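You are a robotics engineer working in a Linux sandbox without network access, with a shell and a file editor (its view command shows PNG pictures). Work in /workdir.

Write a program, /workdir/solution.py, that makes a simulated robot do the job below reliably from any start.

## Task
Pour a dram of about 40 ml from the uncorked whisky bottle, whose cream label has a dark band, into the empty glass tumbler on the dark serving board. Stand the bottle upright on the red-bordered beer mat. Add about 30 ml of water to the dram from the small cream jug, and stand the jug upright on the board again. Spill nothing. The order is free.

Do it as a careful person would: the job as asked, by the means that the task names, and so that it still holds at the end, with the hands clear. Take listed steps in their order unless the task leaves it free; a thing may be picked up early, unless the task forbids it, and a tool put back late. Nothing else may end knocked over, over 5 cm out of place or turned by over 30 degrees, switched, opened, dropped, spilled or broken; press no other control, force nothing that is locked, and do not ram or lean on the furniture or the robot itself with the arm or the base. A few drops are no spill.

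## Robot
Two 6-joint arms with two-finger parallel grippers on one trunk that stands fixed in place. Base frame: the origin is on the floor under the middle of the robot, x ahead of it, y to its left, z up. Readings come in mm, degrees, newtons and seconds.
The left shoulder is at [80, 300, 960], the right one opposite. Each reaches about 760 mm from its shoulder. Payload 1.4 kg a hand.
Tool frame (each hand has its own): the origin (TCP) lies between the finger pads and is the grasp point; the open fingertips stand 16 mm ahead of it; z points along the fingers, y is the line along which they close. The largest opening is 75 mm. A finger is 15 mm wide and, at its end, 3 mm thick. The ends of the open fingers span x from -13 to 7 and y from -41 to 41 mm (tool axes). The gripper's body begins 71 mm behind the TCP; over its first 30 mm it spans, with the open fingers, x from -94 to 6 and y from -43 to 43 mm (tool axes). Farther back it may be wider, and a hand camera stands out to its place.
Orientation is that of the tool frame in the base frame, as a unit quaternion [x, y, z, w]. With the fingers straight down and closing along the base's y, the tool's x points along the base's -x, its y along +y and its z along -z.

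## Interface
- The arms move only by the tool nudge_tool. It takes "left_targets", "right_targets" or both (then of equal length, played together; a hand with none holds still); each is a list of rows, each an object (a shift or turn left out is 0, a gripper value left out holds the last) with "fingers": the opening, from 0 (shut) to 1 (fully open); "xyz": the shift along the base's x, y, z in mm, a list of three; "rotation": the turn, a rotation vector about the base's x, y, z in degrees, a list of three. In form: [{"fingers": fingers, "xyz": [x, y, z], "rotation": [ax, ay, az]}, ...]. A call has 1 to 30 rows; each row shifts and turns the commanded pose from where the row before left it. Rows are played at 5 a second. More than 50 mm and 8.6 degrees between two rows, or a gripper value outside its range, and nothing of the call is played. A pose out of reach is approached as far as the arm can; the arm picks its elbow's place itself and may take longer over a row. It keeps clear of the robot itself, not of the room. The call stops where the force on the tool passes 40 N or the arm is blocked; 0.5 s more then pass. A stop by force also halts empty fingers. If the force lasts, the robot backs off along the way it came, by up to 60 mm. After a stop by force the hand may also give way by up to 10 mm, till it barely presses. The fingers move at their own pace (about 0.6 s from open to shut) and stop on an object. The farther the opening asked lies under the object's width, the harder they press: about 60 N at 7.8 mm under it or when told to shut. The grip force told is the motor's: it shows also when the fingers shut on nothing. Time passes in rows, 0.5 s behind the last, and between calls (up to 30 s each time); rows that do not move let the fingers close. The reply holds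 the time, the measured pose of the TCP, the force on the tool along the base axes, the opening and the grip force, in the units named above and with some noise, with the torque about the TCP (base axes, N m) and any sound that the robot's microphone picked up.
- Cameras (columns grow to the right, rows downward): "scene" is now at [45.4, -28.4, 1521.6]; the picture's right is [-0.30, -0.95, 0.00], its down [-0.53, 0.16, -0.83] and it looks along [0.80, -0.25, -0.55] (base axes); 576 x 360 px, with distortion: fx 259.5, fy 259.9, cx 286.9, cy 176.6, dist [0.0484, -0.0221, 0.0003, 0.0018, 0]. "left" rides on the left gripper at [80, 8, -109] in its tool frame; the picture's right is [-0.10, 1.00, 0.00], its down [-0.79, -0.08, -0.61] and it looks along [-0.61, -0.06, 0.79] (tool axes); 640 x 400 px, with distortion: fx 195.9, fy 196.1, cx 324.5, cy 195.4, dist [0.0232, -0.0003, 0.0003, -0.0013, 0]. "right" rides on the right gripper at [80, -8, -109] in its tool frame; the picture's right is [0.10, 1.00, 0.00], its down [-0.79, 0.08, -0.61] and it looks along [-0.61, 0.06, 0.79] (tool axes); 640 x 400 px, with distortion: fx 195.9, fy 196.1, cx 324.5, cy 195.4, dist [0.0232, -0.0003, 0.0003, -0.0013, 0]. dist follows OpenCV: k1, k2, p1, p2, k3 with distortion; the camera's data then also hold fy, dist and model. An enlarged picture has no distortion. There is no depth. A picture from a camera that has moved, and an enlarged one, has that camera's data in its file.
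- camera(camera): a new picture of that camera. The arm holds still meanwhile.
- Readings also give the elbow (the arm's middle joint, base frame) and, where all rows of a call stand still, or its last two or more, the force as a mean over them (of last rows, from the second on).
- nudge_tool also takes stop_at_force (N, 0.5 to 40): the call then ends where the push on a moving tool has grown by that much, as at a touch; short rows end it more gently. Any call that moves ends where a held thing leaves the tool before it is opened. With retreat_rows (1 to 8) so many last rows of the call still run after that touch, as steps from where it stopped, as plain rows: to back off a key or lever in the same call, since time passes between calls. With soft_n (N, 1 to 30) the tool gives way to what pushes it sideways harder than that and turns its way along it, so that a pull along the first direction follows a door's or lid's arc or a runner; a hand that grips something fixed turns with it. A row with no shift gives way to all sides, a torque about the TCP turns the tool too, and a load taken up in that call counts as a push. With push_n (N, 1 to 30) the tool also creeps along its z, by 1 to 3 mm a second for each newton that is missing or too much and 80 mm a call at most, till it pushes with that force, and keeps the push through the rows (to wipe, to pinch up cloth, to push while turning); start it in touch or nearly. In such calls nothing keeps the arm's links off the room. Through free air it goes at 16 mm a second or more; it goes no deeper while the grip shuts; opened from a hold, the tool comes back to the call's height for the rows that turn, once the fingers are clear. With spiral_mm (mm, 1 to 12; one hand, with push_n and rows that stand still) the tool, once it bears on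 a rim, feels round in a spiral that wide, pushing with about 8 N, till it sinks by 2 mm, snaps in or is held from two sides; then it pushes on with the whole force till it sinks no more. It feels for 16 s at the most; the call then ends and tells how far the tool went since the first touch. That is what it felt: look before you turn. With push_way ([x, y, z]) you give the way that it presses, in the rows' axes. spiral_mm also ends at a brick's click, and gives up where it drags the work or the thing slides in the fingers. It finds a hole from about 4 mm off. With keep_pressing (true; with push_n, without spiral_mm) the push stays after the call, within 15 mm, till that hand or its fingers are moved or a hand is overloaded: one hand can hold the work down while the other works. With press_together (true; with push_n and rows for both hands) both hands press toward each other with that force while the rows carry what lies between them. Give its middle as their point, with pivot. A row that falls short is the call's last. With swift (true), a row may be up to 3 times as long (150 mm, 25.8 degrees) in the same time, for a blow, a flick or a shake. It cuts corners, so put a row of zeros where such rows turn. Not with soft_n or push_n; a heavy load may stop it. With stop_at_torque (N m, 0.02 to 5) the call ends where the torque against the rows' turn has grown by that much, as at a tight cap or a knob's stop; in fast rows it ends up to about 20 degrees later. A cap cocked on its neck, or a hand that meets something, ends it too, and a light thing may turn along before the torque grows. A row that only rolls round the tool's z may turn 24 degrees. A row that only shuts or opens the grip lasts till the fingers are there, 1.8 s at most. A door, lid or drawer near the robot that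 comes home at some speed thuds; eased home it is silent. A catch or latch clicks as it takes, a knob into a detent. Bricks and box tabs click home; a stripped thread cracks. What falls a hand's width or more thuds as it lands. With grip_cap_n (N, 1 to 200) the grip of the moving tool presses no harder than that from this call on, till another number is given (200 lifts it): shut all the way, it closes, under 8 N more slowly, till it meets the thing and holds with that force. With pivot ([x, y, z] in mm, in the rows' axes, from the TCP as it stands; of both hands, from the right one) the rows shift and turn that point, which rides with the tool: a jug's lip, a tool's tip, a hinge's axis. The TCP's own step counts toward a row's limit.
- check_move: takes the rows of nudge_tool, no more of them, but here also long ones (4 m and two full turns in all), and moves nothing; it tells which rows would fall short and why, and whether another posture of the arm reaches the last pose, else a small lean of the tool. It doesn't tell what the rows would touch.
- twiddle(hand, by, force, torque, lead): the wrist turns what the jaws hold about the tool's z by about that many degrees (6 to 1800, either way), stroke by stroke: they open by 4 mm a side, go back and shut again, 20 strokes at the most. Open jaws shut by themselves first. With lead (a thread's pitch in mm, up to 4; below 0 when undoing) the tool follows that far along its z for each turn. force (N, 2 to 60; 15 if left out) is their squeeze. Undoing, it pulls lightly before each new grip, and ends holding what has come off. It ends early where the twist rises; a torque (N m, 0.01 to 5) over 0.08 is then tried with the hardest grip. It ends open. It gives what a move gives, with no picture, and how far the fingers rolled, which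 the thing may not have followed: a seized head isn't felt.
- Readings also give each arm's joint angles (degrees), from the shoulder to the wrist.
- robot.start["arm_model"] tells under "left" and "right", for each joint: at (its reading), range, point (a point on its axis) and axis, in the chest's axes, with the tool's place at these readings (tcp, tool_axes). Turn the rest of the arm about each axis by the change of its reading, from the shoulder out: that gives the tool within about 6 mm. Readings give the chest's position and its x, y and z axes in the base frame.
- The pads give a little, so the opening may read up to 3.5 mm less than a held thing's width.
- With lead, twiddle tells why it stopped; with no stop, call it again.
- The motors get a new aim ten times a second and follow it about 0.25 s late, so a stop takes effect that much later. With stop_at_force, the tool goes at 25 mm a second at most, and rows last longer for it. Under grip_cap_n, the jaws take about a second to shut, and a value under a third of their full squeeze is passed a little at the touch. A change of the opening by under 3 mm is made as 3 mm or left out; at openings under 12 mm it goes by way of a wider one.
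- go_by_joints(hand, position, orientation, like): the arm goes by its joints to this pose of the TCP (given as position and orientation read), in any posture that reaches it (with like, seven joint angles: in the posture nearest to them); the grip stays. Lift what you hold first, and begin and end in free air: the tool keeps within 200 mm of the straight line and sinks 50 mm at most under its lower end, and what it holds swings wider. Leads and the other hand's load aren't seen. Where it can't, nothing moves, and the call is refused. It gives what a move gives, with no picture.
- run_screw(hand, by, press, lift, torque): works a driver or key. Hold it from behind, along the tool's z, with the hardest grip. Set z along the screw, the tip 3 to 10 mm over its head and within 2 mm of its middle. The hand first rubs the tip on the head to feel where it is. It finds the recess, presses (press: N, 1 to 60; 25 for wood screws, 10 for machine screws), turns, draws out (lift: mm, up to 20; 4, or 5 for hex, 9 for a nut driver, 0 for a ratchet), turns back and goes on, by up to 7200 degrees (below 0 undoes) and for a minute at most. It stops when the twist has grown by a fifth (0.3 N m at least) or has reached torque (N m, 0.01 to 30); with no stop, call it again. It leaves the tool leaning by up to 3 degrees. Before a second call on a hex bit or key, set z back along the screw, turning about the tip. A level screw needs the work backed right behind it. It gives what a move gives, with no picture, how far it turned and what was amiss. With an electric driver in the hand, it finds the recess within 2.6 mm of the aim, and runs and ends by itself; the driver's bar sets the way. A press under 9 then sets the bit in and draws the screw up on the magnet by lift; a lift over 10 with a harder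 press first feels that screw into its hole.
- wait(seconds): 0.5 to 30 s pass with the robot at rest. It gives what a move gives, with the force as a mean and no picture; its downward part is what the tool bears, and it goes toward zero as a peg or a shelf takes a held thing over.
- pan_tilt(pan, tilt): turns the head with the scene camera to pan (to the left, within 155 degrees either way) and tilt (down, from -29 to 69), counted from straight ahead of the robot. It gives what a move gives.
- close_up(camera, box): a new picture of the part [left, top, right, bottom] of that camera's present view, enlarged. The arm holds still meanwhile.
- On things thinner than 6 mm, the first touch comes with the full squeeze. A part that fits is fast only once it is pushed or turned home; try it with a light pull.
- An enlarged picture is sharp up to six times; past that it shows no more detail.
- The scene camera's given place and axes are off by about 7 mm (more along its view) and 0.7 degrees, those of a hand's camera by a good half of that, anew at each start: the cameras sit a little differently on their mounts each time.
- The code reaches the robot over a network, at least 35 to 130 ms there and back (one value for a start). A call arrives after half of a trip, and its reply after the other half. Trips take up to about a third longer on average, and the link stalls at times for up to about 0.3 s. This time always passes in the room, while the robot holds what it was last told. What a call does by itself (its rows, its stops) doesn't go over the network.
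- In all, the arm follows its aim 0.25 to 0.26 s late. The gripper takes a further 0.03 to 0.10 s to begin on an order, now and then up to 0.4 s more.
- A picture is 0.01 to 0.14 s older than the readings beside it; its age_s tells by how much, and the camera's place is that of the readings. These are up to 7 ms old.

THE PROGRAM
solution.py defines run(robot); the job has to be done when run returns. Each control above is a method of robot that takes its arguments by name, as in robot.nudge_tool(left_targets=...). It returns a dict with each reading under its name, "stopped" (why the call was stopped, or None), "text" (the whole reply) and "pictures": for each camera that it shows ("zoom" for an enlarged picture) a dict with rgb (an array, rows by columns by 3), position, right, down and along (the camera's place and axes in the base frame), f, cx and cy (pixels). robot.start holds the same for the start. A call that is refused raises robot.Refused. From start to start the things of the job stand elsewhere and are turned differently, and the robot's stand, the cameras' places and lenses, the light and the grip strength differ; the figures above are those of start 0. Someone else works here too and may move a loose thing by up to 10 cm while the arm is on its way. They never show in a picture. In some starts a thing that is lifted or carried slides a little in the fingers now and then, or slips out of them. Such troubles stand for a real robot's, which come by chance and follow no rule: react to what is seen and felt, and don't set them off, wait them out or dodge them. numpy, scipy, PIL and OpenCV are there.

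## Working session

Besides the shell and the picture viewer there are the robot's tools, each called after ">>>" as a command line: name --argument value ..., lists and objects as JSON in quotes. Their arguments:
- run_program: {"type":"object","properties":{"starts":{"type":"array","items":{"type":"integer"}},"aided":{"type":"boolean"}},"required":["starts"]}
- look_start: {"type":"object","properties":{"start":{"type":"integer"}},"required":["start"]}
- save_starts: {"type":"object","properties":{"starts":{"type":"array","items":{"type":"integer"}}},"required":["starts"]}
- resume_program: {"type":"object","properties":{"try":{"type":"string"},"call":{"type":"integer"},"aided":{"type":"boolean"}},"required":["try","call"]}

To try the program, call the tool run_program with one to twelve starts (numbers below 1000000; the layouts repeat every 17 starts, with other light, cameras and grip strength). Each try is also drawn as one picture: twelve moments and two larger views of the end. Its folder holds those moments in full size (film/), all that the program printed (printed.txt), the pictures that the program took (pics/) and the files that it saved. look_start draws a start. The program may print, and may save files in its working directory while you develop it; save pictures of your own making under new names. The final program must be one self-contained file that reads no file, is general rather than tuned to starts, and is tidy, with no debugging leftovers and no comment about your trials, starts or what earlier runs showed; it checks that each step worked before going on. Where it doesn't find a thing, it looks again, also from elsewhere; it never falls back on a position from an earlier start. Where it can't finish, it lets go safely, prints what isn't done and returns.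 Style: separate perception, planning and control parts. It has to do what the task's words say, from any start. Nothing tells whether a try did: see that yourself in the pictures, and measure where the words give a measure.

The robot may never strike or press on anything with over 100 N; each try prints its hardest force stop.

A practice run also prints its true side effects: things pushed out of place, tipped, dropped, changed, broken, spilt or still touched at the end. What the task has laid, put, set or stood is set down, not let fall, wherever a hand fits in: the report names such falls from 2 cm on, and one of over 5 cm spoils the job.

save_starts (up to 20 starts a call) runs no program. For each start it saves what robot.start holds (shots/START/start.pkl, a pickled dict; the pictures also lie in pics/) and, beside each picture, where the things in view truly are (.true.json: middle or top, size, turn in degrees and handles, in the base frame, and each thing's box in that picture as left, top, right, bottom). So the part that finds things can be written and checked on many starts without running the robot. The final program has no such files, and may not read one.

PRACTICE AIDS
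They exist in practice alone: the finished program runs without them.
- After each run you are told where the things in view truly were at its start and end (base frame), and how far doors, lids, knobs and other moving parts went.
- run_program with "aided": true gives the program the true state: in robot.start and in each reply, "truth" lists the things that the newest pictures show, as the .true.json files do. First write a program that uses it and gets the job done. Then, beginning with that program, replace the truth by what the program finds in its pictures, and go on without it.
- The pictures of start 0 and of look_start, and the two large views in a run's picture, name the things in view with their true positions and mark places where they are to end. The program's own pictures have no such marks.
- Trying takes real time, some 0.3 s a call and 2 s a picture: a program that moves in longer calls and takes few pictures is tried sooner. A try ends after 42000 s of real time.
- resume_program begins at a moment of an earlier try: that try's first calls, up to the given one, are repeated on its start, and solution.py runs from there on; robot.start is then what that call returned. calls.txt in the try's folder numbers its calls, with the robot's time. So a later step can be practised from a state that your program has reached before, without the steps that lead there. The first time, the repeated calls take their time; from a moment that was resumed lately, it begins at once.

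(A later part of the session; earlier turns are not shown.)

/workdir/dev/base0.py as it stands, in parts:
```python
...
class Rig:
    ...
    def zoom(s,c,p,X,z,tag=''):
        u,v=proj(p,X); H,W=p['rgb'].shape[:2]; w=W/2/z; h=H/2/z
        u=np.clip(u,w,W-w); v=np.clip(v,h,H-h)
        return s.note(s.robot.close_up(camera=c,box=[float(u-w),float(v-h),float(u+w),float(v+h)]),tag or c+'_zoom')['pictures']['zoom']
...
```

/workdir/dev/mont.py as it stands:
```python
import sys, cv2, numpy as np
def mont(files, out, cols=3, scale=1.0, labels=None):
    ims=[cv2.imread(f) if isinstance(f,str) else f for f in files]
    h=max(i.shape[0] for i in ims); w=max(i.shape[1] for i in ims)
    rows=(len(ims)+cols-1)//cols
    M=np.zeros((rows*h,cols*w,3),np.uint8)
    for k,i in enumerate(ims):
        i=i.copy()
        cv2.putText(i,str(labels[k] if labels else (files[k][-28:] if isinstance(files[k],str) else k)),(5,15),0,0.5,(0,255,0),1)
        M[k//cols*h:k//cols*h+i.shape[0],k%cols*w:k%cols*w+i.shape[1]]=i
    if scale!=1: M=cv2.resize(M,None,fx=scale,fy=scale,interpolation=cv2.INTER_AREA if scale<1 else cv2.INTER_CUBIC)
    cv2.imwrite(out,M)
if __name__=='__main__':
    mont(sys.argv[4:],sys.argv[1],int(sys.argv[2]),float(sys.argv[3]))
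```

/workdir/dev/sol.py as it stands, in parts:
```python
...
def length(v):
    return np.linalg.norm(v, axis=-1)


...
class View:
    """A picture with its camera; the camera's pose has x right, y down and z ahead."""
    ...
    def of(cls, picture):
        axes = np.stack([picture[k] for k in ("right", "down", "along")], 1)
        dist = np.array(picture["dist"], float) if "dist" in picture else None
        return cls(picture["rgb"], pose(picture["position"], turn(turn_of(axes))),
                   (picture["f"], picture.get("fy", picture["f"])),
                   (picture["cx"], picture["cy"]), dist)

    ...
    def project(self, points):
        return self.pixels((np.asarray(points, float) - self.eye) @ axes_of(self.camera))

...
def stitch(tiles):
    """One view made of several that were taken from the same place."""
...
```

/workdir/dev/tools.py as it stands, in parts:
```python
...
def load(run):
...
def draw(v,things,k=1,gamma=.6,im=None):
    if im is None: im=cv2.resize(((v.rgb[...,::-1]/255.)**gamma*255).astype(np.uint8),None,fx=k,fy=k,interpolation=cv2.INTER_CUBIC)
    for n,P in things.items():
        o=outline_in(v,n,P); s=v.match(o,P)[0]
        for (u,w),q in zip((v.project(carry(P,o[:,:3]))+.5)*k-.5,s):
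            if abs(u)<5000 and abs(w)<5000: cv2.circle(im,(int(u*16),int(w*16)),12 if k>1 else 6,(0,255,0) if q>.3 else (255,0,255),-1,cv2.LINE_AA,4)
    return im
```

>>> run_program --starts '[3060,3061,3062,3063,3064,3066,3067,3069,3071,3073,3074,3076]'

```text
start 3060: the program ran to its end; ended at 507 s after 402 calls; force stops 0; side effects: none; picture: runs/033_start3060/film.png
truly, at the start (base frame, mm): 
truly, at the end (base frame, mm): whisky bottle middle [692.0, 162.0, 1042.0], turned -8.0 degrees; medium tumbler middle [563.0, -149.0, 975.0], turned -11.0 degrees; beer mat middle [685.0, 162.0, 904.0], turned -155.0 degrees; water jug middle [548.0, -275.0, 974.0], turned 150.0 degrees; serving board top [596.0, -264.0, 931.0], turned -95.0 degrees; glass jar middle [536.0, -387.0, 1006.0], turned -95.0 degrees; cork stopper middle [589.0, 253.0, 919.0], turned -95.0 degrees; serving board middle [596.0, -264.0, 917.0], turned -95.0 degrees; dasher top middle [652.0, -205.0, 1034.0], turned -95.0 degrees; dasher bottle middle [652.0, -205.0, 978.0], turned -95.0 degrees
truly, parts that move: top bar drawer slides from 0 (shut) to 415 (open) mm: 0 at the start, 0 to 0 on the way, 0 at the end
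The tumbler holds 42 ml after pouring from the bottle.
The tumbler holds 72 ml after pouring from the jug.
The dram is poured and watered; the bottle and the jug are put away.

start 3061: the program ran to its end; ended at 399 s after 359 calls; force stops 0; side effects: none; picture: runs/033_start3061/film.png
truly, at the start (base frame, mm): 
truly, at the end (base frame, mm): whisky bottle middle [710.0, 111.0, 1042.0], turned 137.0 degrees; medium tumbler middle [596.0, -145.0, 975.0], turned -126.0 degrees; beer mat middle [709.0, 111.0, 904.0], turned 144.0 degrees; water jug middle [539.0, -255.0, 974.0], turned -136.0 degrees; serving board top [615.0, -278.0, 931.0], turned -97.0 degrees; glass jar middle [550.0, -398.0, 1006.0], turned -97.0 degrees; serving board middle [615.0, -278.0, 917.0], turned -97.0 degrees; cork stopper middle [627.0, 239.0, 919.0], turned -97.0 degrees; dasher top middle [672.0, -221.0, 1034.0], turned -97.0 degrees; dasher bottle middle [672.0, -221.0, 978.0], turned -97.0 degrees
truly, parts that move: top bar drawer slides from 0 (shut) to 415 (open) mm: 0 at the start, 0 to 0 on the way, 0 at the end
The tumbler holds 39 ml after pouring from the bottle.
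The tumbler holds 70 ml after pouring from the jug.
The dram is poured and watered; the bottle and the jug are put away.

start 3062: the program ran to its end; ended at 444 s after 358 calls; force stops 0; side effects: none; picture: runs/033_start3062/film.png
truly, at the start (base frame, mm): whisky bottle middle [628.0, 171.0, 1040.0], turned 38.0 degrees; medium tumbler middle [543.0, -18.0, 975.0], turned -69.0 degrees; beer mat middle [505.0, 265.0, 904.0], turned -165.0 degrees; water jug middle [567.0, -167.0, 974.0], turned -97.0 degrees; cork stopper middle [513.0, 357.0, 919.0], turned -84.0 degrees; glass jar middle [579.0, -282.0, 1006.0], turned -84.0 degrees; serving board middle [616.0, -151.0, 917.0], turned -84.0 degrees; top bar drawer middle [646.0, 516.0, 752.0], slid to 0.0 (shut 0.0, open 415.0); dasher bottle middle [659.0, -83.0, 978.0], turned -84.0 degrees; dasher top middle [659.0, -83.0, 1034.0], turned -84.0 degrees
truly, at the end (base frame, mm): whisky bottle middle [504.0, 266.0, 1042.0], turned 44.0 degrees; medium tumbler middle [543.0, -18.0, 975.0], turned -69.0 degrees; beer mat middle [505.0, 265.0, 904.0], turned -165.0 degrees; water jug middle [561.0, -164.0, 974.0], turned -131.0 degrees; cork stopper middle [513.0, 357.0, 919.0], turned -84.0 degrees; glass jar middle [579.0, -282.0, 1006.0], turned -84.0 degrees; serving board middle [616.0, -151.0, 917.0], turned -84.0 degrees
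truly, parts that move: top bar drawer slides from 0 (shut) to 415 (open) mm: 0 at the start, 0 to 0 on the way, 0 at the end
The tumbler holds 40 ml after pouring from the bottle.
The tumbler holds 68 ml after pouring from the jug.
The dram is poured and watered; the bottle and the jug are put away.

start 3063: the program ran to its end; ended at 559 s after 471 calls; force stops 0; side effects: none; picture: runs/033_start3063/film.png
truly, at the start (base frame, mm): 
truly, at the end (base frame, mm): whisky bottle middle [701.0, 139.0, 1042.0], turned 154.0 degrees; medium tumbler middle [650.0, -161.0, 975.0], turned -168.0 degrees; beer mat middle [703.0, 138.0, 904.0], turned -177.0 degrees; water jug middle [547.0, -307.0, 974.0], turned -152.0 degrees; serving board top [588.0, -301.0, 931.0], turned -97.0 degrees; glass jar middle [523.0, -421.0, 1006.0], turned -97.0 degrees; serving board middle [588.0, -301.0, 917.0], turned -97.0 degrees; cork stopper middle [600.0, 217.0, 919.0], turned -97.0 degrees; dasher top middle [645.0, -244.0, 1034.0], turned -97.0 degrees; dasher bottle middle [645.0, -244.0, 978.0], turned -97.0 degrees
truly, parts that move: top bar drawer slides from 0 (shut) to 415 (open) mm: 0 at the start, 0 to 0 on the way, 0 at the end
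The tumbler holds 39 ml after pouring from the bottle.
Setback: the tumbler slipped out of the fingers.
Setback: the jug slipped out of the fingers.
Setback: the jug slipped out of the fingers.
The tumbler holds 68 ml after pouring from the jug.
The dram is poured and watered; the bottle and the jug are put away.

start 3064: the program ran to its end; ended at 340 s after 315 calls; force stops 0; side effects: none; picture: runs/033_start3064/film.png
truly, at the start (base frame, mm): 
truly, at the end (base frame, mm): whisky bottle middle [541.0, 204.0, 1042.0], turned 145.0 degrees; medium tumbler middle [555.0, -79.0, 975.0], turned -103.0 degrees; beer mat middle [539.0, 203.0, 904.0], turned 28.0 degrees; water jug middle [542.0, -212.0, 974.0], turned -134.0 degrees; serving board top [592.0, -200.0, 931.0], turned -89.0 degrees; glass jar middle [545.0, -328.0, 1006.0], turned -89.0 degrees; cork stopper middle [531.0, 314.0, 919.0], turned -89.0 degrees; serving board middle [592.0, -200.0, 917.0], turned -89.0 degrees; dasher top middle [641.0, -136.0, 1034.0], turned -89.0 degrees; dasher bottle middle [641.0, -136.0, 978.0], turned -89.0 degrees
truly, parts that move: top bar drawer slides from 0 (shut) to 415 (open) mm: 0 at the start, 0 to 0 on the way, 0 at the end; second bar drawer slides from 0 (shut) to 415 (open) mm: 0 at the start, 0 to 0 on the way, 0 at the end
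The tumbler holds 40 ml after pouring from the bottle.
The tumbler holds 70 ml after pouring from the jug.
The dram is poured and watered; the bottle and the jug are put away.

start 3066: the program ran to its end; ended at 666 s after 499 calls; force stops 0; side effects: none; picture: runs/033_start3066/film.png
truly, at the start (base frame, mm): 
truly, at the end (base frame, mm): whisky bottle middle [705.0, 221.0, 1042.0], turned -49.0 degrees; medium tumbler middle [689.0, 29.0, 975.0], turned -147.0 degrees; beer mat middle [707.0, 222.0, 904.0], turned -136.0 degrees; water jug middle [570.0, -144.0, 974.0], turned 133.0 degrees; serving board top [643.0, -122.0, 931.0], turned -86.0 degrees; cork stopper middle [559.0, 389.0, 919.0], turned -86.0 degrees; glass jar middle [602.0, -252.0, 1006.0], turned -86.0 degrees; serving board middle [643.0, -122.0, 917.0], turned -86.0 degrees
truly, parts that move: top bar drawer slides from 0 (shut) to 415 (open) mm: 0 at the start, 0 to 0 on the way, 0 at the end
The tumbler holds 43 ml after pouring from the bottle.
Setback: the tumbler slipped out of the fingers.
The tumbler holds 69 ml after pouring from the jug.
The dram is poured and watered; the bottle and the jug are put away.

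start 3067: the program ran to its end; ended at 423 s after 346 calls; force stops 0; side effects: none; picture: runs/033_start3067/film.png
truly, at the start (base frame, mm): 
truly, at the end (base frame, mm): 
The tumbler holds 43 ml after pouring from the bottle.
The tumbler holds 70 ml after pouring from the jug.
The dram is poured and watered; the bottle and the jug are put away.

start 3069: the program ran to its end; ended at 494 s after 406 calls; force stops 0; side effects: none; picture: runs/033_start3069/film.png
truly, at the start (base frame, mm): whisky bottle middle [505.0, 135.0, 1040.0], turned 164.0 degrees; medium tumbler middle [572.0, 8.0, 975.0], turned 166.0 degrees; beer mat middle [645.0, 279.0, 904.0], turned -36.0 degrees; water jug middle [538.0, -122.0, 974.0], turned -86.0 degrees; serving board top [604.0, -134.0, 931.0], turned -86.0 degrees; glass jar middle [563.0, -264.0, 1006.0], turned -86.0 degrees; serving board middle [604.0, -134.0, 917.0], turned -86.0 degrees; top bar drawer middle [658.0, 531.0, 752.0], slid to 0.0 (shut 0.0, open 415.0); pint glass middle [711.0, 160.0, 713.0], turned -86.0 degrees; dasher bottle middle [650.0, -68.0, 978.0], turned -86.0 degrees; pint glass middle [717.0, 53.0, 713.0], turned -56.0 degrees; second bar drawer middle [658.0, 531.0, 615.0], slid to 0.0 (shut 0.0, open 415.0); dasher top middle [650.0, -68.0, 1034.0], turned -86.0 degrees
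truly, at the end (base frame, mm): whisky bottle middle [644.0, 282.0, 1042.0], turned 166.0 degrees; medium tumbler middle [572.0, 8.0, 975.0], turned 166.0 degrees; beer mat middle [645.0, 279.0, 904.0], turned -35.0 degrees; water jug middle [528.0, -123.0, 974.0], turned -127.0 degrees; serving board top [604.0, -134.0, 931.0], turned -86.0 degrees; cork stopper middle [520.0, 377.0, 919.0], turned -86.0 degrees; glass jar middle [563.0, -264.0, 1006.0], turned -86.0 degrees; serving board middle [604.0, -134.0, 917.0], turned -86.0 degrees
truly, parts that move: top bar drawer slides from 0 (shut) to 415 (open) mm: 0 at the start, 0 to 0 on the way, 0 at the end; second bar drawer slides from 0 (shut) to 415 (open) mm: 0 at the start, 0 to 0 on the way, 0 at the end
Setback: the bottle slipped out of the fingers.
The tumbler holds 41 ml after pouring from the bottle.
The tumbler holds 72 ml after pouring from the jug.
The dram is poured and watered; the bottle and the jug are put away.

start 3071: the program ran to its end; ended at 521 s after 397 calls; force stops 0; side effects: none; picture: runs/033_start3071/film.png
truly, at the start (base frame, mm): 
truly, at the end (base frame, mm): whisky bottle middle [553.0, 283.0, 1042.0], turned -102.0 degrees; medium tumbler middle [595.0, 20.0, 975.0], turned -166.0 degrees; beer mat middle [554.0, 282.0, 904.0], turned -26.0 degrees; water jug middle [591.0, -101.0, 974.0], turned -166.0 degrees; serving board top [673.0, -125.0, 931.0], turned -83.0 degrees; cork stopper middle [565.0, 381.0, 919.0], turned -83.0 degrees; glass jar middle [638.0, -257.0, 1006.0], turned -83.0 degrees
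truly, parts that move: top bar drawer slides from 0 (shut) to 415 (open) mm: 0 at the start, 0 to 0 on the way, 0 at the end
The tumbler holds 40 ml after pouring from the bottle.
The tumbler holds 68 ml after pouring from the jug.
The dram is poured and watered; the bottle and the jug are put away.

start 3073: the program ran to its end; ended at 443 s after 359 calls; force stops 0; side effects: none; picture: runs/033_start3073/film.png
truly, at the start (base frame, mm): 
truly, at the end (base frame, mm): whisky bottle middle [636.0, 210.0, 1042.0], turned -76.0 degrees; medium tumbler middle [573.0, 15.0, 975.0], turned 98.0 degrees; beer mat middle [640.0, 211.0, 904.0], turned 156.0 degrees; water jug middle [539.0, -95.0, 974.0], turned -124.0 degrees; serving board top [616.0, -106.0, 931.0], turned -85.0 degrees; cork stopper middle [522.0, 403.0, 919.0], turned -85.0 degrees; glass jar middle [577.0, -236.0, 1006.0], turned -85.0 degrees; serving board middle [616.0, -106.0, 917.0], turned -85.0 degrees
The tumbler holds 43 ml after pouring from the bottle.
The tumbler holds 71 ml after pouring from the jug.
The dram is poured and watered; the bottle and the jug are put away.

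start 3074: the program ran to its end; ended at 843 s after 712 calls; force stops 0; side effects: none; picture: runs/033_start3074/film.png
truly, at the start (base frame, mm): 
truly, at the end (base frame, mm): whisky bottle middle [713.0, 294.0, 1042.0], turned 67.0 degrees; medium tumbler middle [695.0, -18.0, 975.0], turned 81.0 degrees; beer mat middle [715.0, 292.0, 904.0], turned 49.0 degrees; water jug middle [617.0, -169.0, 974.0], turned -127.0 degrees; serving board top [686.0, -161.0, 931.0], turned -85.0 degrees; cork stopper middle [593.0, 349.0, 919.0], turned -85.0 degrees; glass jar middle [646.0, -291.0, 1006.0], turned -85.0 degrees
truly, parts that move: top bar drawer slides from 0 (shut) to 415 (open) mm: 0 at the start, 0 to 0 on the way, 0 at the end
Setback: the level in the tumbler cannot be read.
The tumbler holds 40 ml after pouring from the bottle.
Setback: the jug slipped out of the fingers.
The tumbler holds 69 ml after pouring from the jug.
The dram is poured and watered; the bottle and the jug are put away.

start 3076: the program ran to its end; ended at 642 s after 454 calls; force stops 0; side effects: none; picture: runs/033_start3076/film.png
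truly, at the start (base frame, mm): 
truly, at the end (base frame, mm): whisky bottle middle [604.0, 260.0, 1042.0], turned 60.0 degrees; medium tumbler middle [570.0, -17.0, 975.0], turned -9.0 degrees; beer mat middle [604.0, 261.0, 904.0], turned -57.0 degrees; water jug middle [565.0, -143.0, 974.0], turned 114.0 degrees; serving board top [629.0, -154.0, 931.0], turned -87.0 degrees; cork stopper middle [554.0, 358.0, 919.0], turned -87.0 degrees; glass jar middle [585.0, -283.0, 1006.0], turned -87.0 degrees; serving board middle [629.0, -154.0, 917.0], turned -87.0 degrees
truly, parts that move: top bar drawer slides from 0 (shut) to 415 (open) mm: 0 at the start, 0 to 0 on the way, 0 at the end
The tumbler holds 41 ml after pouring from the bottle.
The tumbler holds 71 ml after pouring from the jug.
The dram is poured and watered; the bottle and the jug are put away.
```

```bash
cd /workdir/dev; cat > q10.py <<'E'
from tools import *
import json
num=lambda f:int(os.path.basename(f).split('_')[0])
ims=[];labs=[]
for a in sys.argv[2:]:
    s,x,y=a.split(','); run=glob.glob(f'/workdir/runs/{sys.argv[1]}_start{s}')[0]
    F=[f for f in sorted(glob.glob(run+'/pics/*zoom.png'),key=num)][-4:]
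    v=stitch([View.of(dict(json.load(open(f[:-3]+'json')),rgb=cv2.imread(f)[...,::-1].copy())) for f in F])
    c=np.array([float(x),float(y)-35,965]); k=v.focal[0]/length(v.eye-c); p=v.project(c).astype(int); A,B=int(140*k),int(105*k)
    im=draw(v,{},1)[max(0,p[1]-B):p[1]+B,p[0]-A:p[0]+A]; ims.append(cv2.resize(im,(420,315),interpolation=cv2.INTER_CUBIC)); labs.append(s)
mont(ims,'/workdir/m1.png',4,1,labs)
E
python3 q10.py 033 3060,563,-149 3061,596,-145 3062,543,-18 3063,650,-161 3064,555,-79 3066,689,29 3067,585,-150 3069,572,8 3071,595,20 3073,573,15 3074,695,-18 3076,570,-17; cd ..; timeout 400 python3 dev/replay.py 033_start3074 330 2>&1 | tail -5; grep -E " (ring|calm|tilt|TROUBLE)" runs/033_start3074/trace.txt | cut -c1-70 | awk '{printf "%s:%s %s %s | ", $1,$3,$4,$5} END{print ""}' | cut -c1-3500
```

```text
222 Setback: the board was not found.
mismatch s/271_zoom.png scene True
228 Setback: the board was not found.
The hands are not clear, as the board was not found.
Not done: pour the whisky; stand the bottle on the beer mat; add the water; stand the jug on the board; put the tumbler back.
51:ring 0.00 0.23 | 53:ring 0.00 0.22 | 55:ring 0.00 0.24 | 55:calm 0.00 0.24 | 61:tilt 74.00 is | 62:tilt 68.00 is | 64:ring 0.00 0.21 | 66:ring 0.00 0.20 | 68:ring 0.00 0.24 | 68:calm 0.00 0.24 | 69:tilt 80.00 is | 70:tilt 74.00 is | 72:ring 0.00 0.23 | 74:ring 0.00 0.22 | 76:ring 0.00 0.22 | 76:calm 0.00 0.22 | 82:tilt 82.15 is | 83:tilt 76.15 is | 85:ring 0.00 0.22 | 87:ring 0.00 0.22 | 89:ring 0.00 0.22 | 89:calm 0.00 0.22 | 90:tilt 84.31 is | 91:tilt 78.31 is | 93:ring 0.00 0.24 | 95:ring 0.00 0.25 | 97:ring 0.00 0.25 | 97:calm 0.00 0.25 | 98:tilt 86.46 is | 99:tilt 80.46 is | 101:ring 0.00 0.24 | 103:ring 0.00 0.22 | 105:ring 0.00 0.24 | 105:calm 0.00 0.24 | 111:tilt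 88.62 is | 112:tilt 82.62 is | 114:ring 0.00 0.22 | 116:ring 0.00 0.20 | 118:ring 0.00 0.24 | 118:calm 0.00 0.24 | 119:tilt 90.77 is | 120:tilt 84.77 is | 122:ring 0.00 0.23 | 124:ring 0.00 0.24 | 126:ring 0.00 0.23 | 126:calm 0.00 0.23 | 127:tilt 92.92 is | 128:tilt 86.92 is | 130:ring 0.00 0.23 | 132:ring 0.00 0.24 | 134:ring 0.00 0.22 | 134:calm 0.00 0.22 | 140:tilt 95.33 is | 141:tilt 89.33 is | 143:ring 0.00 0.61 | 145:ring 8.61 0.99 | 147:ring 10.70 1.14 | 149:ring 0.00 0.72 | 151:ring 0.00 0.77 | 153:ring 14.89 0.92 | 155:ring 0.00 0.84 | 157:ring 0.00 0.83 | 159:ring 13.49 0.98 | 161:ring 8.61 1.05 | 163:ring 0.00 0.74 | 165:ring 0.00 0.90 | 165:TROUBLE pour/read the | 166:tilt 68 is | 194:ring 7.22 1.27 | 196:ring 7.22 1.27 | 198:ring 7.22 1.28 | 198:calm 7.22 1.28 | 203:tilt 68 is | 203:TROUBLE pour the | 210:TROUBLE look_round/survey the | 216:TROUBLE look_round/survey the | 222:TROUBLE look_round/survey the | 228:TROUBLE look_round/survey the | 
```

View /workdir/m1.png

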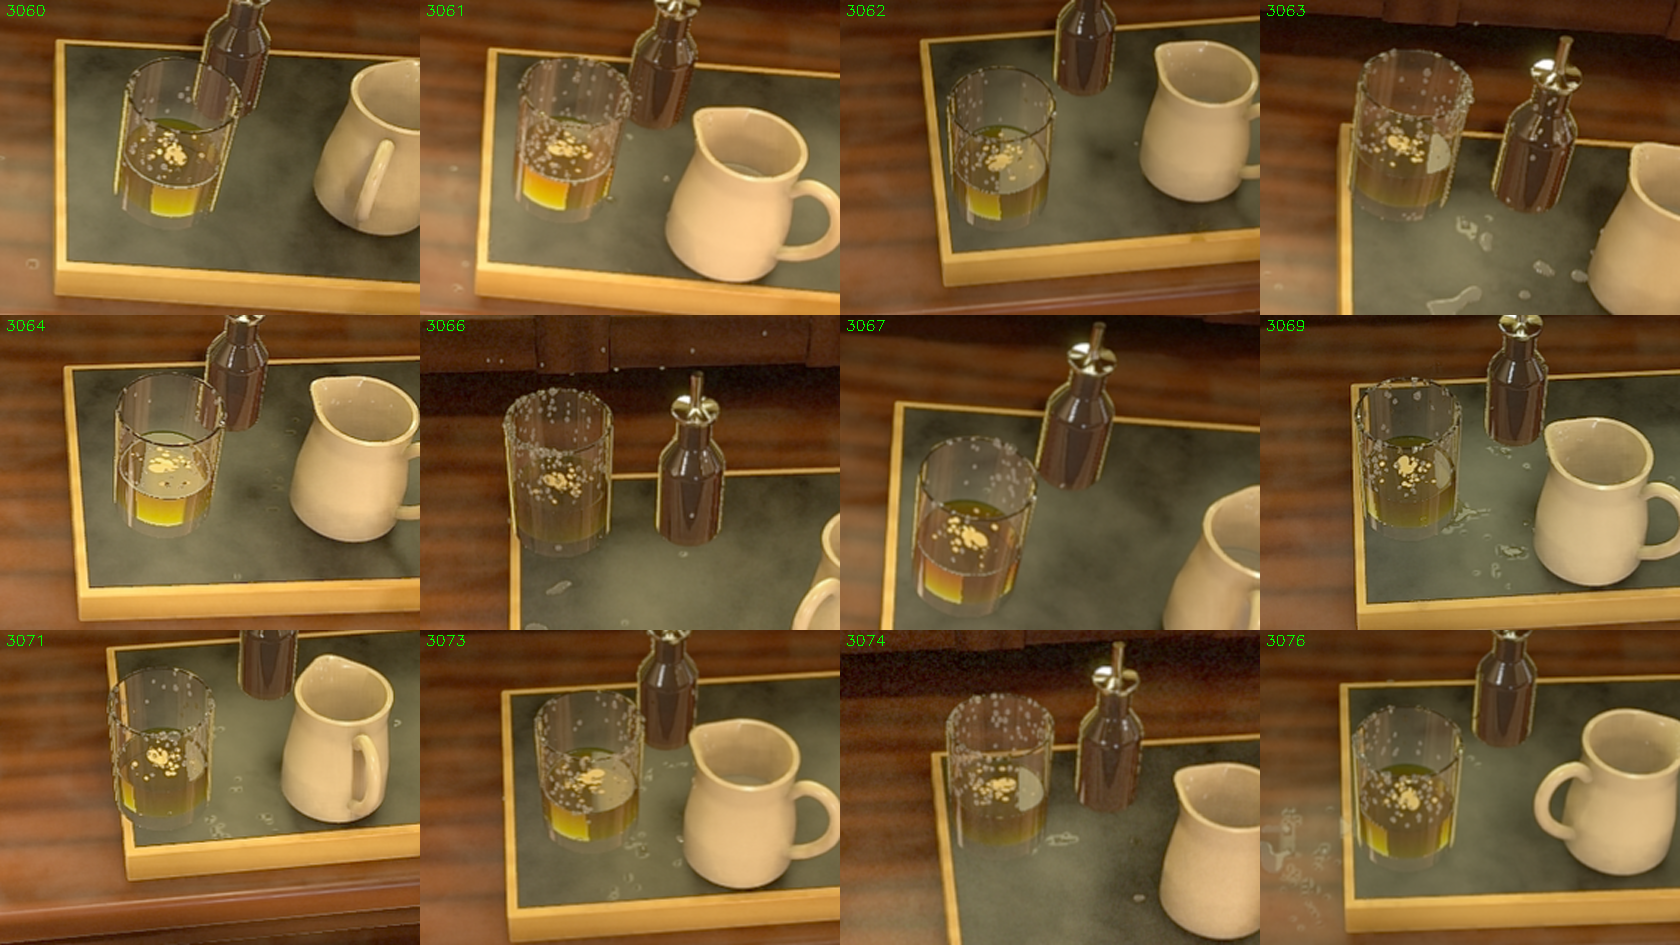

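>>> run_program --starts '[4080,4083,4085,4086,4087,4088,4090,4091,4092,4094,4095,4096]'

```text
start 4080: the program ran to its end; ended at 595 s after 439 calls; force stops 0; side effects: none; picture: runs/034_start4080/film.png
truly, at the start (base frame, mm): 
truly, at the end (base frame, mm): whisky bottle middle [685.0, 162.0, 1042.0], turned -9.0 degrees; medium tumbler middle [563.0, -149.0, 975.0], turned -11.0 degrees; beer mat middle [685.0, 162.0, 904.0], turned -155.0 degrees; water jug middle [544.0, -274.0, 974.0], turned 156.0 degrees; glass jar middle [536.0, -387.0, 1006.0], turned -95.0 degrees; cork stopper middle [589.0, 253.0, 919.0], turned -95.0 degrees; serving board middle [596.0, -264.0, 917.0], turned -95.0 degrees; dasher top middle [652.0, -205.0, 1034.0], turned -95.0 degrees; dasher bottle middle [652.0, -205.0, 978.0], turned -95.0 degrees
truly, parts that move: top bar drawer slides from 0 (shut) to 415 (open) mm: 0 at the start, 0 to 0 on the way, 0 at the end
The tumbler holds 40 ml after pouring from the bottle.
The tumbler holds 68 ml after pouring from the jug.
The dram is poured and watered; the bottle and the jug are put away.

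start 4083: the program ran to its end; ended at 460 s after 400 calls; force stops 0; side effects: none; picture: runs/034_start4083/film.png
truly, at the start (base frame, mm): 
truly, at the end (base frame, mm): whisky bottle middle [701.0, 138.0, 1042.0], turned 161.0 degrees; medium tumbler middle [654.0, -164.0, 975.0], turned -175.0 degrees; beer mat middle [703.0, 138.0, 904.0], turned -177.0 degrees; water jug middle [535.0, -301.0, 974.0], turned -134.0 degrees; serving board top [588.0, -301.0, 931.0], turned -97.0 degrees; glass jar middle [523.0, -421.0, 1006.0], turned -97.0 degrees; serving board middle [588.0, -301.0, 917.0], turned -97.0 degrees; dasher top middle [645.0, -244.0, 1034.0], turned -97.0 degrees; cork stopper middle [600.0, 217.0, 919.0], turned -97.0 degrees; dasher bottle middle [645.0, -244.0, 978.0], turned -97.0 degrees
truly, parts that move: top bar drawer slides from 0 (shut) to 415 (open) mm: 0 at the start, 0 to 0 on the way, 0 at the end
The tumbler holds 38 ml after pouring from the bottle.
The tumbler holds 69 ml after pouring from the jug.
The dram is poured and watered; the bottle and the jug are put away.

start 4085: the program ran to its end; ended at 463 s after 392 calls; force stops 0; side effects: none; picture: runs/034_start4085/film.png
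truly, at the start (base frame, mm): 
truly, at the end (base frame, mm): whisky bottle middle [560.0, 213.0, 1042.0], turned 50.0 degrees; medium tumbler middle [588.0, -30.0, 975.0], turned 159.0 degrees; beer mat middle [563.0, 214.0, 904.0], turned -1.0 degrees; water jug middle [581.0, -149.0, 974.0], turned -130.0 degrees; serving board top [659.0, -167.0, 931.0], turned -90.0 degrees; glass jar middle [609.0, -294.0, 1006.0], turned -90.0 degrees; cork stopper middle [608.0, 348.0, 919.0], turned -90.0 degrees; serving board middle [659.0, -167.0, 917.0], turned -90.0 degrees
truly, parts that move: top bar drawer slides from 0 (shut) to 415 (open) mm: 0 at the start, 0 to 0 on the way, 0 at the end
The tumbler holds 41 ml after pouring from the bottle.
The tumbler holds 72 ml after pouring from the jug.
The dram is poured and watered; the bottle and the jug are put away.

start 4086: the program ran to its end; ended at 662 s after 479 calls; force stops 0; side effects: none; picture: runs/034_start4086/film.png
truly, at the start (base frame, mm): 
truly, at the end (base frame, mm): whisky bottle middle [709.0, 222.0, 1042.0], turned -46.0 degrees; medium tumbler middle [692.0, 29.0, 975.0], turned -149.0 degrees; beer mat middle [707.0, 222.0, 904.0], turned -136.0 degrees; water jug middle [570.0, -142.0, 974.0], turned 128.0 degrees; serving board top [643.0, -122.0, 931.0], turned -86.0 degrees; cork stopper middle [559.0, 389.0, 919.0], turned -86.0 degrees; glass jar middle [602.0, -252.0, 1006.0], turned -86.0 degrees; serving board middle [643.0, -122.0, 917.0], turned -86.0 degrees
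truly, parts that move: top bar drawer slides from 0 (shut) to 415 (open) mm: 0 at the start, 0 to 0 on the way, 0 at the end
The tumbler holds 40 ml after pouring from the bottle.
The tumbler holds 67 ml after pouring from the jug.
The dram is poured and watered; the bottle and the jug are put away.

start 4087: the program ran to its end; ended at 468 s after 392 calls; force stops 0; side effects: none; picture: runs/034_start4087/film.png
truly, at the start (base frame, mm): 
truly, at the end (base frame, mm): 
Setback: the bottle slipped out of the fingers.
The tumbler holds 43 ml after pouring from the bottle.
The tumbler holds 71 ml after pouring from the jug.
The dram is poured and watered; the bottle and the jug are put away.

start 4088: the program ran to its end; ended at 518 s after 401 calls; force stops 0; side effects: none; picture: runs/034_start4088/film.png
truly, at the start (base frame, mm): 
truly, at the end (base frame, mm): whisky bottle middle [619.0, 234.0, 1042.0], turned -63.0 degrees; medium tumbler middle [541.0, -48.0, 975.0], turned 7.0 degrees; beer mat middle [626.0, 235.0, 904.0], turned 154.0 degrees; water jug middle [552.0, -209.0, 974.0], turned 108.0 degrees; serving board top [608.0, -185.0, 931.0], turned -86.0 degrees; cork stopper middle [523.0, 326.0, 919.0], turned -86.0 degrees; glass jar middle [567.0, -314.0, 1006.0], turned -86.0 degrees; serving board middle [608.0, -185.0, 917.0], turned -86.0 degrees; dasher top middle [654.0, -118.0, 1034.0], turned -86.0 degrees; dasher bottle middle [654.0, -118.0, 978.0], turned -86.0 degrees
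truly, parts that move: top bar drawer slides from 0 (shut) to 415 (open) mm: 0 at the start, 0 to 0 on the way, 0 at the end; second bar drawer slides from 0 (shut) to 415 (open) mm: 0 at the start, 0 to 0 on the way, 0 at the end
The tumbler holds 42 ml after pouring from the bottle.
The tumbler holds 73 ml after pouring from the jug.
The dram is poured and watered; the bottle and the jug are put away.

start 4090: the program ran to its end; ended at 398 s after 340 calls; force stops 0; side effects: none; picture: runs/034_start4090/film.png
truly, at the start (base frame, mm): 
truly, at the end (base frame, mm): whisky bottle middle [765.0, 102.0, 1042.0], turned 133.0 degrees; medium tumbler middle [615.0, -113.0, 975.0], turned -30.0 degrees; beer mat middle [761.0, 103.0, 904.0], turned 14.0 degrees; water jug middle [570.0, -272.0, 974.0], turned -143.0 degrees; serving board top [627.0, -266.0, 931.0], turned -96.0 degrees; glass jar middle [563.0, -386.0, 1006.0], turned -96.0 degrees; serving board middle [627.0, -266.0, 917.0], turned -96.0 degrees; cork stopper middle [635.0, 252.0, 919.0], turned -96.0 degrees; dasher top middle [684.0, -209.0, 1034.0], turned -96.0 degrees; dasher bottle middle [684.0, -209.0, 978.0], turned -96.0 degrees
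truly, parts that move: top bar drawer slides from 0 (shut) to 415 (open) mm: 0 at the start, 0 to 0 on the way, 0 at the end
The tumbler holds 44 ml after pouring from the bottle.
Setback: the jug slipped out of the fingers.
The tumbler holds 77 ml after pouring from the jug.
The dram is poured and watered; the bottle and the jug are put away.

start 4091: the program ran to its end; ended at 455 s after 356 calls; force stops 0; side effects: none; picture: runs/034_start4091/film.png
truly, at the start (base frame, mm): 
truly, at the end (base frame, mm): whisky bottle middle [551.0, 281.0, 1042.0], turned -107.0 degrees; medium tumbler middle [595.0, 20.0, 975.0], turned -166.0 degrees; beer mat middle [554.0, 282.0, 904.0], turned -26.0 degrees; water jug middle [590.0, -102.0, 974.0], turned -164.0 degrees; serving board top [673.0, -125.0, 931.0], turned -83.0 degrees; cork stopper middle [565.0, 381.0, 919.0], turned -83.0 degrees; glass jar middle [638.0, -256.0, 1006.0], turned -83.0 degrees
truly, parts that move: top bar drawer slides from 0 (shut) to 415 (open) mm: 0 at the start, 0 to 0 on the way, 0 at the end
The tumbler holds 42 ml after pouring from the bottle.
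The tumbler holds 70 ml after pouring from the jug.
The dram is poured and watered; the bottle and the jug are put away.

start 4092: the program ran to its end; ended at 629 s after 491 calls; force stops 0; side effects: none; picture: runs/034_start4092/film.png
truly, at the start (base frame, mm): whisky bottle middle [532.0, 109.0, 1040.0], turned -105.0 degrees; medium tumbler middle [679.0, -30.0, 975.0], turned -2.0 degrees; beer mat middle [641.0, 142.0, 904.0], turned 105.0 degrees; water jug middle [563.0, -63.0, 974.0], turned -72.0 degrees; serving board top [610.0, -177.0, 931.0], turned -86.0 degrees; glass jar middle [569.0, -307.0, 1006.0], turned -86.0 degrees; serving board middle [610.0, -177.0, 917.0], turned -86.0 degrees; top bar drawer middle [661.0, 488.0, 752.0], slid to 0.0 (shut 0.0, open 415.0); pint glass middle [716.0, 117.0, 713.0], turned -86.0 degrees; dasher bottle middle [655.0, -111.0, 978.0], turned -86.0 degrees; second bar drawer middle [661.0, 488.0, 615.0], slid to 0.0 (shut 0.0, open 415.0); dasher top middle [655.0, -111.0, 1034.0], turned -86.0 degrees
truly, at the end (base frame, mm): whisky bottle middle [634.0, 143.0, 1042.0], turned -86.0 degrees; medium tumbler middle [678.0, -32.0, 975.0], turned 2.0 degrees; beer mat middle [641.0, 142.0, 904.0], turned 105.0 degrees; water jug middle [540.0, -161.0, 974.0], turned -136.0 degrees; serving board top [610.0, -177.0, 931.0], turned -86.0 degrees; cork stopper middle [523.0, 333.0, 919.0], turned -86.0 degrees; glass jar middle [569.0, -307.0, 1006.0], turned -86.0 degrees; serving board middle [610.0, -177.0, 917.0], turned -86.0 degrees; dasher top middle [655.0, -111.0, 1034.0], turned -86.0 degrees; dasher bottle middle [655.0, -111.0, 978.0], turned -86.0 degrees
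truly, parts that move: top bar drawer slides from 0 (shut) to 415 (open) mm: 0 at the start, 0 to 0 on the way, 0 at the end; second bar drawer slides from 0 (shut) to 415 (open) mm: 0 at the start, 0 to 0 on the way, 0 at the end
The tumbler holds 40 ml after pouring from the bottle.
The tumbler holds 70 ml after pouring from the jug.
The dram is poured and watered; the bottle and the jug are put away.

start 4094: the program ran to its end; ended at 631 s after 498 calls; force stops 0; side effects: none; picture: runs/034_start4094/film.png
truly, at the start (base frame, mm): 
truly, at the end (base frame, mm): whisky bottle middle [714.0, 293.0, 1042.0], turned 66.0 degrees; medium tumbler middle [696.0, -20.0, 975.0], turned 82.0 degrees; beer mat middle [715.0, 293.0, 904.0], turned 49.0 degrees; water jug middle [613.0, -168.0, 974.0], turned -136.0 degrees; serving board top [686.0, -161.0, 931.0], turned -85.0 degrees; cork stopper middle [593.0, 349.0, 919.0], turned -85.0 degrees; glass jar middle [646.0, -291.0, 1006.0], turned -85.0 degrees
truly, parts that move: top bar drawer slides from 0 (shut) to 415 (open) mm: 0 at the start, 0 to 0 on the way, 0 at the end
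The tumbler holds 40 ml after pouring from the bottle.
The tumbler holds 70 ml after pouring from the jug.
The dram is poured and watered; the bottle and the jug are put away.

start 4095: the program ran to its end; ended at 427 s after 360 calls; force stops 0; side effects: none; picture: runs/034_start4095/film.png
truly, at the start (base frame, mm): 
truly, at the end (base frame, mm): whisky bottle middle [630.0, 145.0, 1042.0], turned 64.0 degrees; medium tumbler middle [556.0, -112.0, 975.0], turned 55.0 degrees; beer mat middle [631.0, 142.0, 904.0], turned 135.0 degrees; water jug middle [533.0, -253.0, 974.0], turned -146.0 degrees; serving board top [601.0, -264.0, 931.0], turned -94.0 degrees; glass jar middle [542.0, -387.0, 1006.0], turned -94.0 degrees; cork stopper middle [591.0, 254.0, 919.0], turned -94.0 degrees; serving board middle [601.0, -264.0, 917.0], turned -94.0 degrees; dasher top middle [656.0, -205.0, 1034.0], turned -94.0 degrees; dasher bottle middle [656.0, -205.0, 978.0], turned -94.0 degrees
truly, parts that move: top bar drawer slides from 0 (shut) to 415 (open) mm: 0 at the start, 0 to 0 on the way, 0 at the end
The tumbler holds 40 ml after pouring from the bottle.
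The tumbler holds 70 ml after pouring from the jug.
The dram is poured and watered; the bottle and the jug are put away.

start 4096: the program ran to its end; ended at 598 s after 450 calls; force stops 0; side effects: none; picture: runs/034_start4096/film.png
truly, at the start (base frame, mm): 
truly, at the end (base frame, mm): whisky bottle middle [603.0, 262.0, 1042.0], turned 64.0 degrees; medium tumbler middle [570.0, -17.0, 975.0], turned -9.0 degrees; beer mat middle [604.0, 261.0, 904.0], turned -57.0 degrees; water jug middle [564.0, -142.0, 974.0], turned 114.0 degrees; serving board top [629.0, -154.0, 931.0], turned -87.0 degrees; cork stopper middle [554.0, 358.0, 919.0], turned -87.0 degrees; glass jar middle [585.0, -283.0, 1006.0], turned -87.0 degrees; serving board middle [629.0, -154.0, 917.0], turned -87.0 degrees
truly, parts that move: top bar drawer slides from 0 (shut) to 415 (open) mm: 0 at the start, 0 to 0 on the way, 0 at the end
The tumbler holds 42 ml after pouring from the bottle.
The tumbler holds 72 ml after pouring from the jug.
The dram is poured and watered; the bottle and the jug are put away.
```

```bash
cd /workdir; cmp solution.py runs/034_start4080/solution.py && cmp solution.py runs/033_start3060/solution.py && echo same; grep -cE "truth|open\(|pickle|debug|trace" solution.py; cat runs/03[34]_*/printed.txt | grep Setback | sort | uniq -c; grep -l slipped runs/03[34]_*/printed.txt | wc -l; cd dev; python3 q10.py 034 4080,563,-149 4083,654,-164 4085,588,-30 4086,692,29 4087,585,-150 4088,541,-48 4090,615,-113 4091,595,20 4092,678,-32 4094,696,-20 4095,556,-112 4096,570,-17; python3 - <<'E'
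import cv2,numpy as np
a=cv2.imread('/workdir/m1.png')
b=np.hstack([cv2.resize(cv2.imread(f'/workdir/runs/{r}/film.png')[600:,:640],(840,525)) for r in('033_start3067','034_start4087')])
cv2.imwrite('/workdir/m1.png',np.vstack([a,b]))
E
```

```text
same
0
      2 Setback: the bottle slipped out of the fingers.
      4 Setback: the jug slipped out of the fingers.
      1 Setback: the level in the tumbler cannot be read.
      2 Setback: the tumbler slipped out of the fingers.
6
```

View /workdir/m1.png

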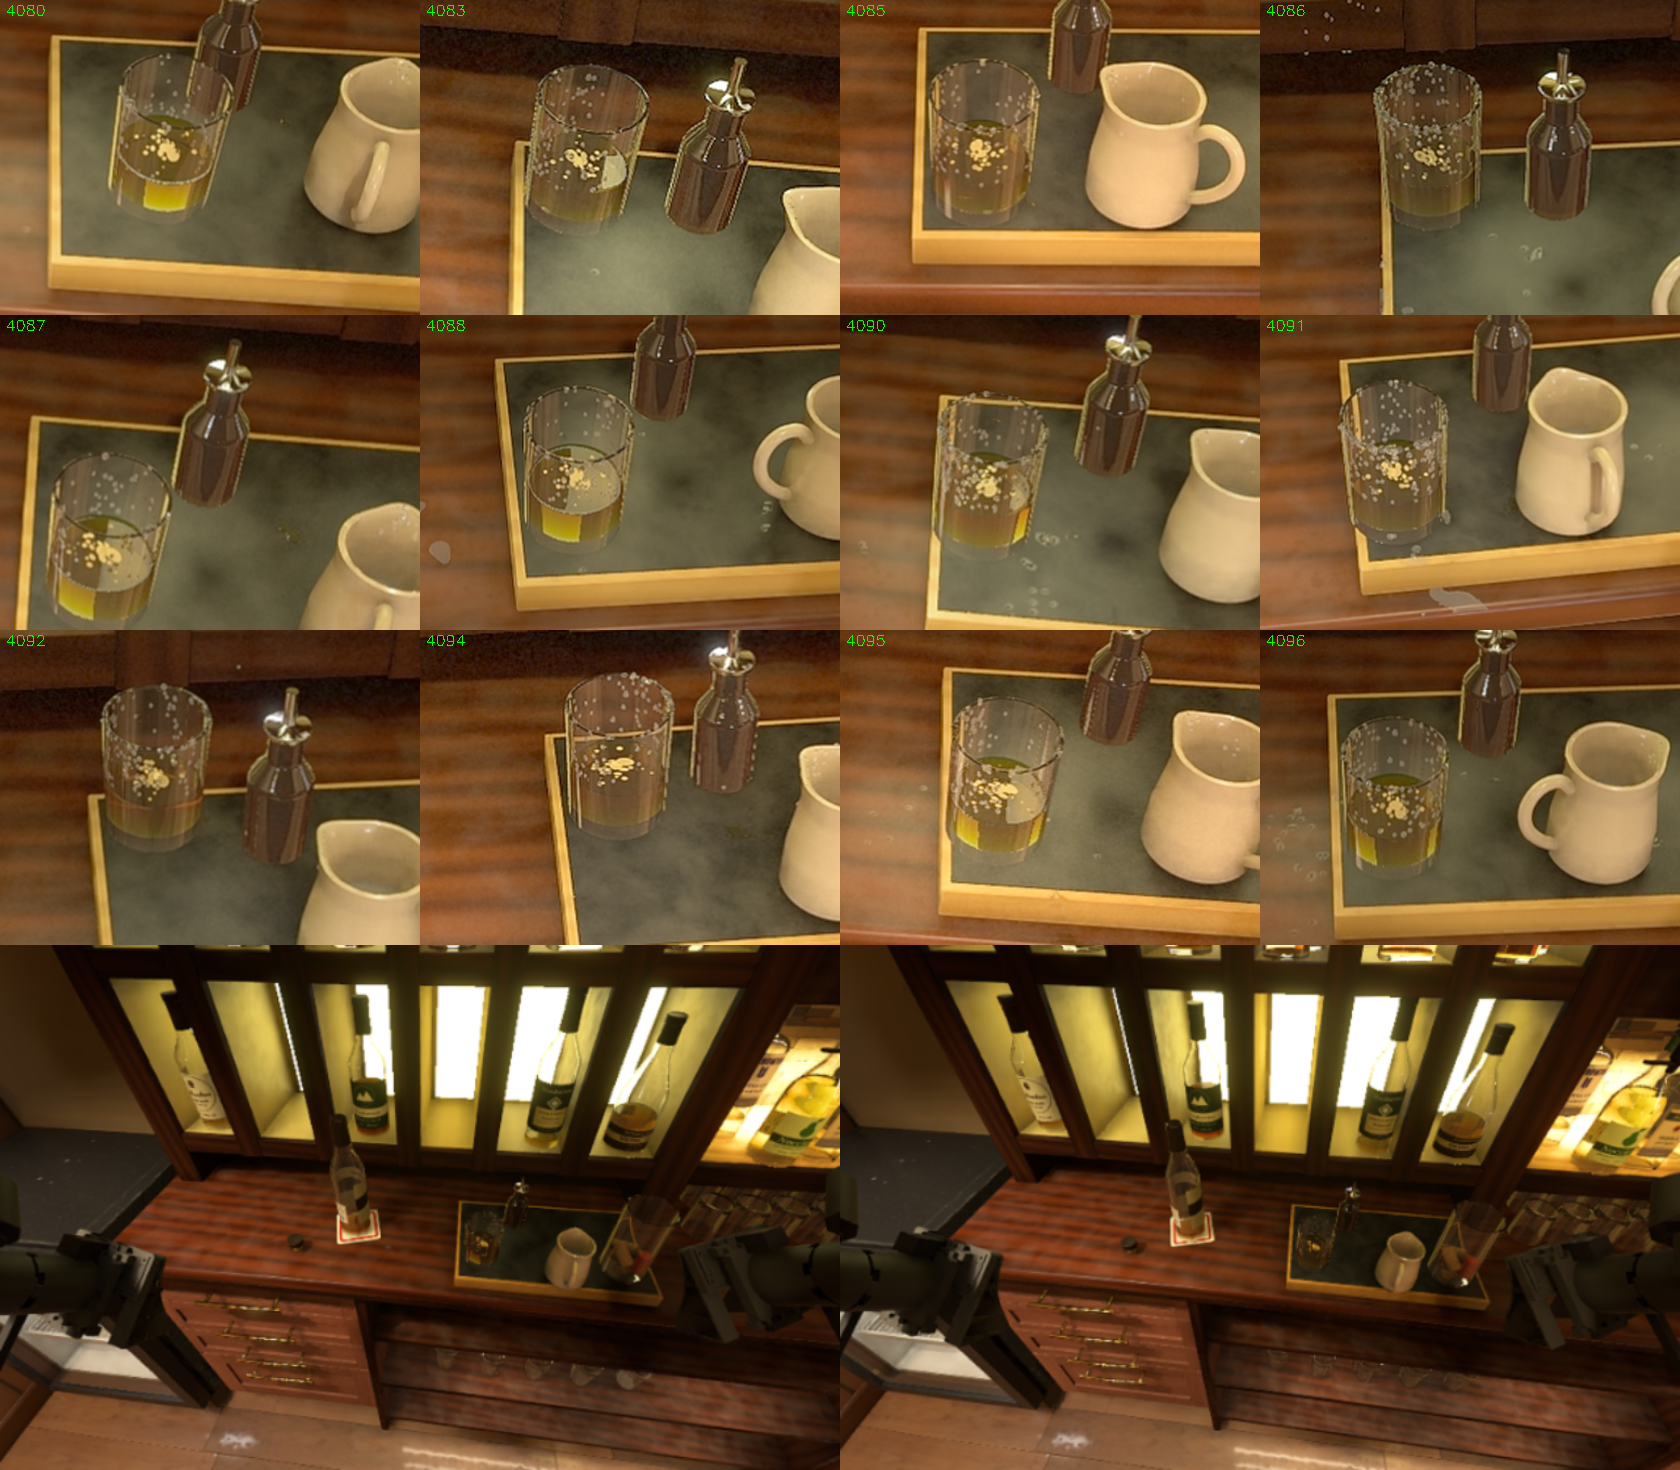

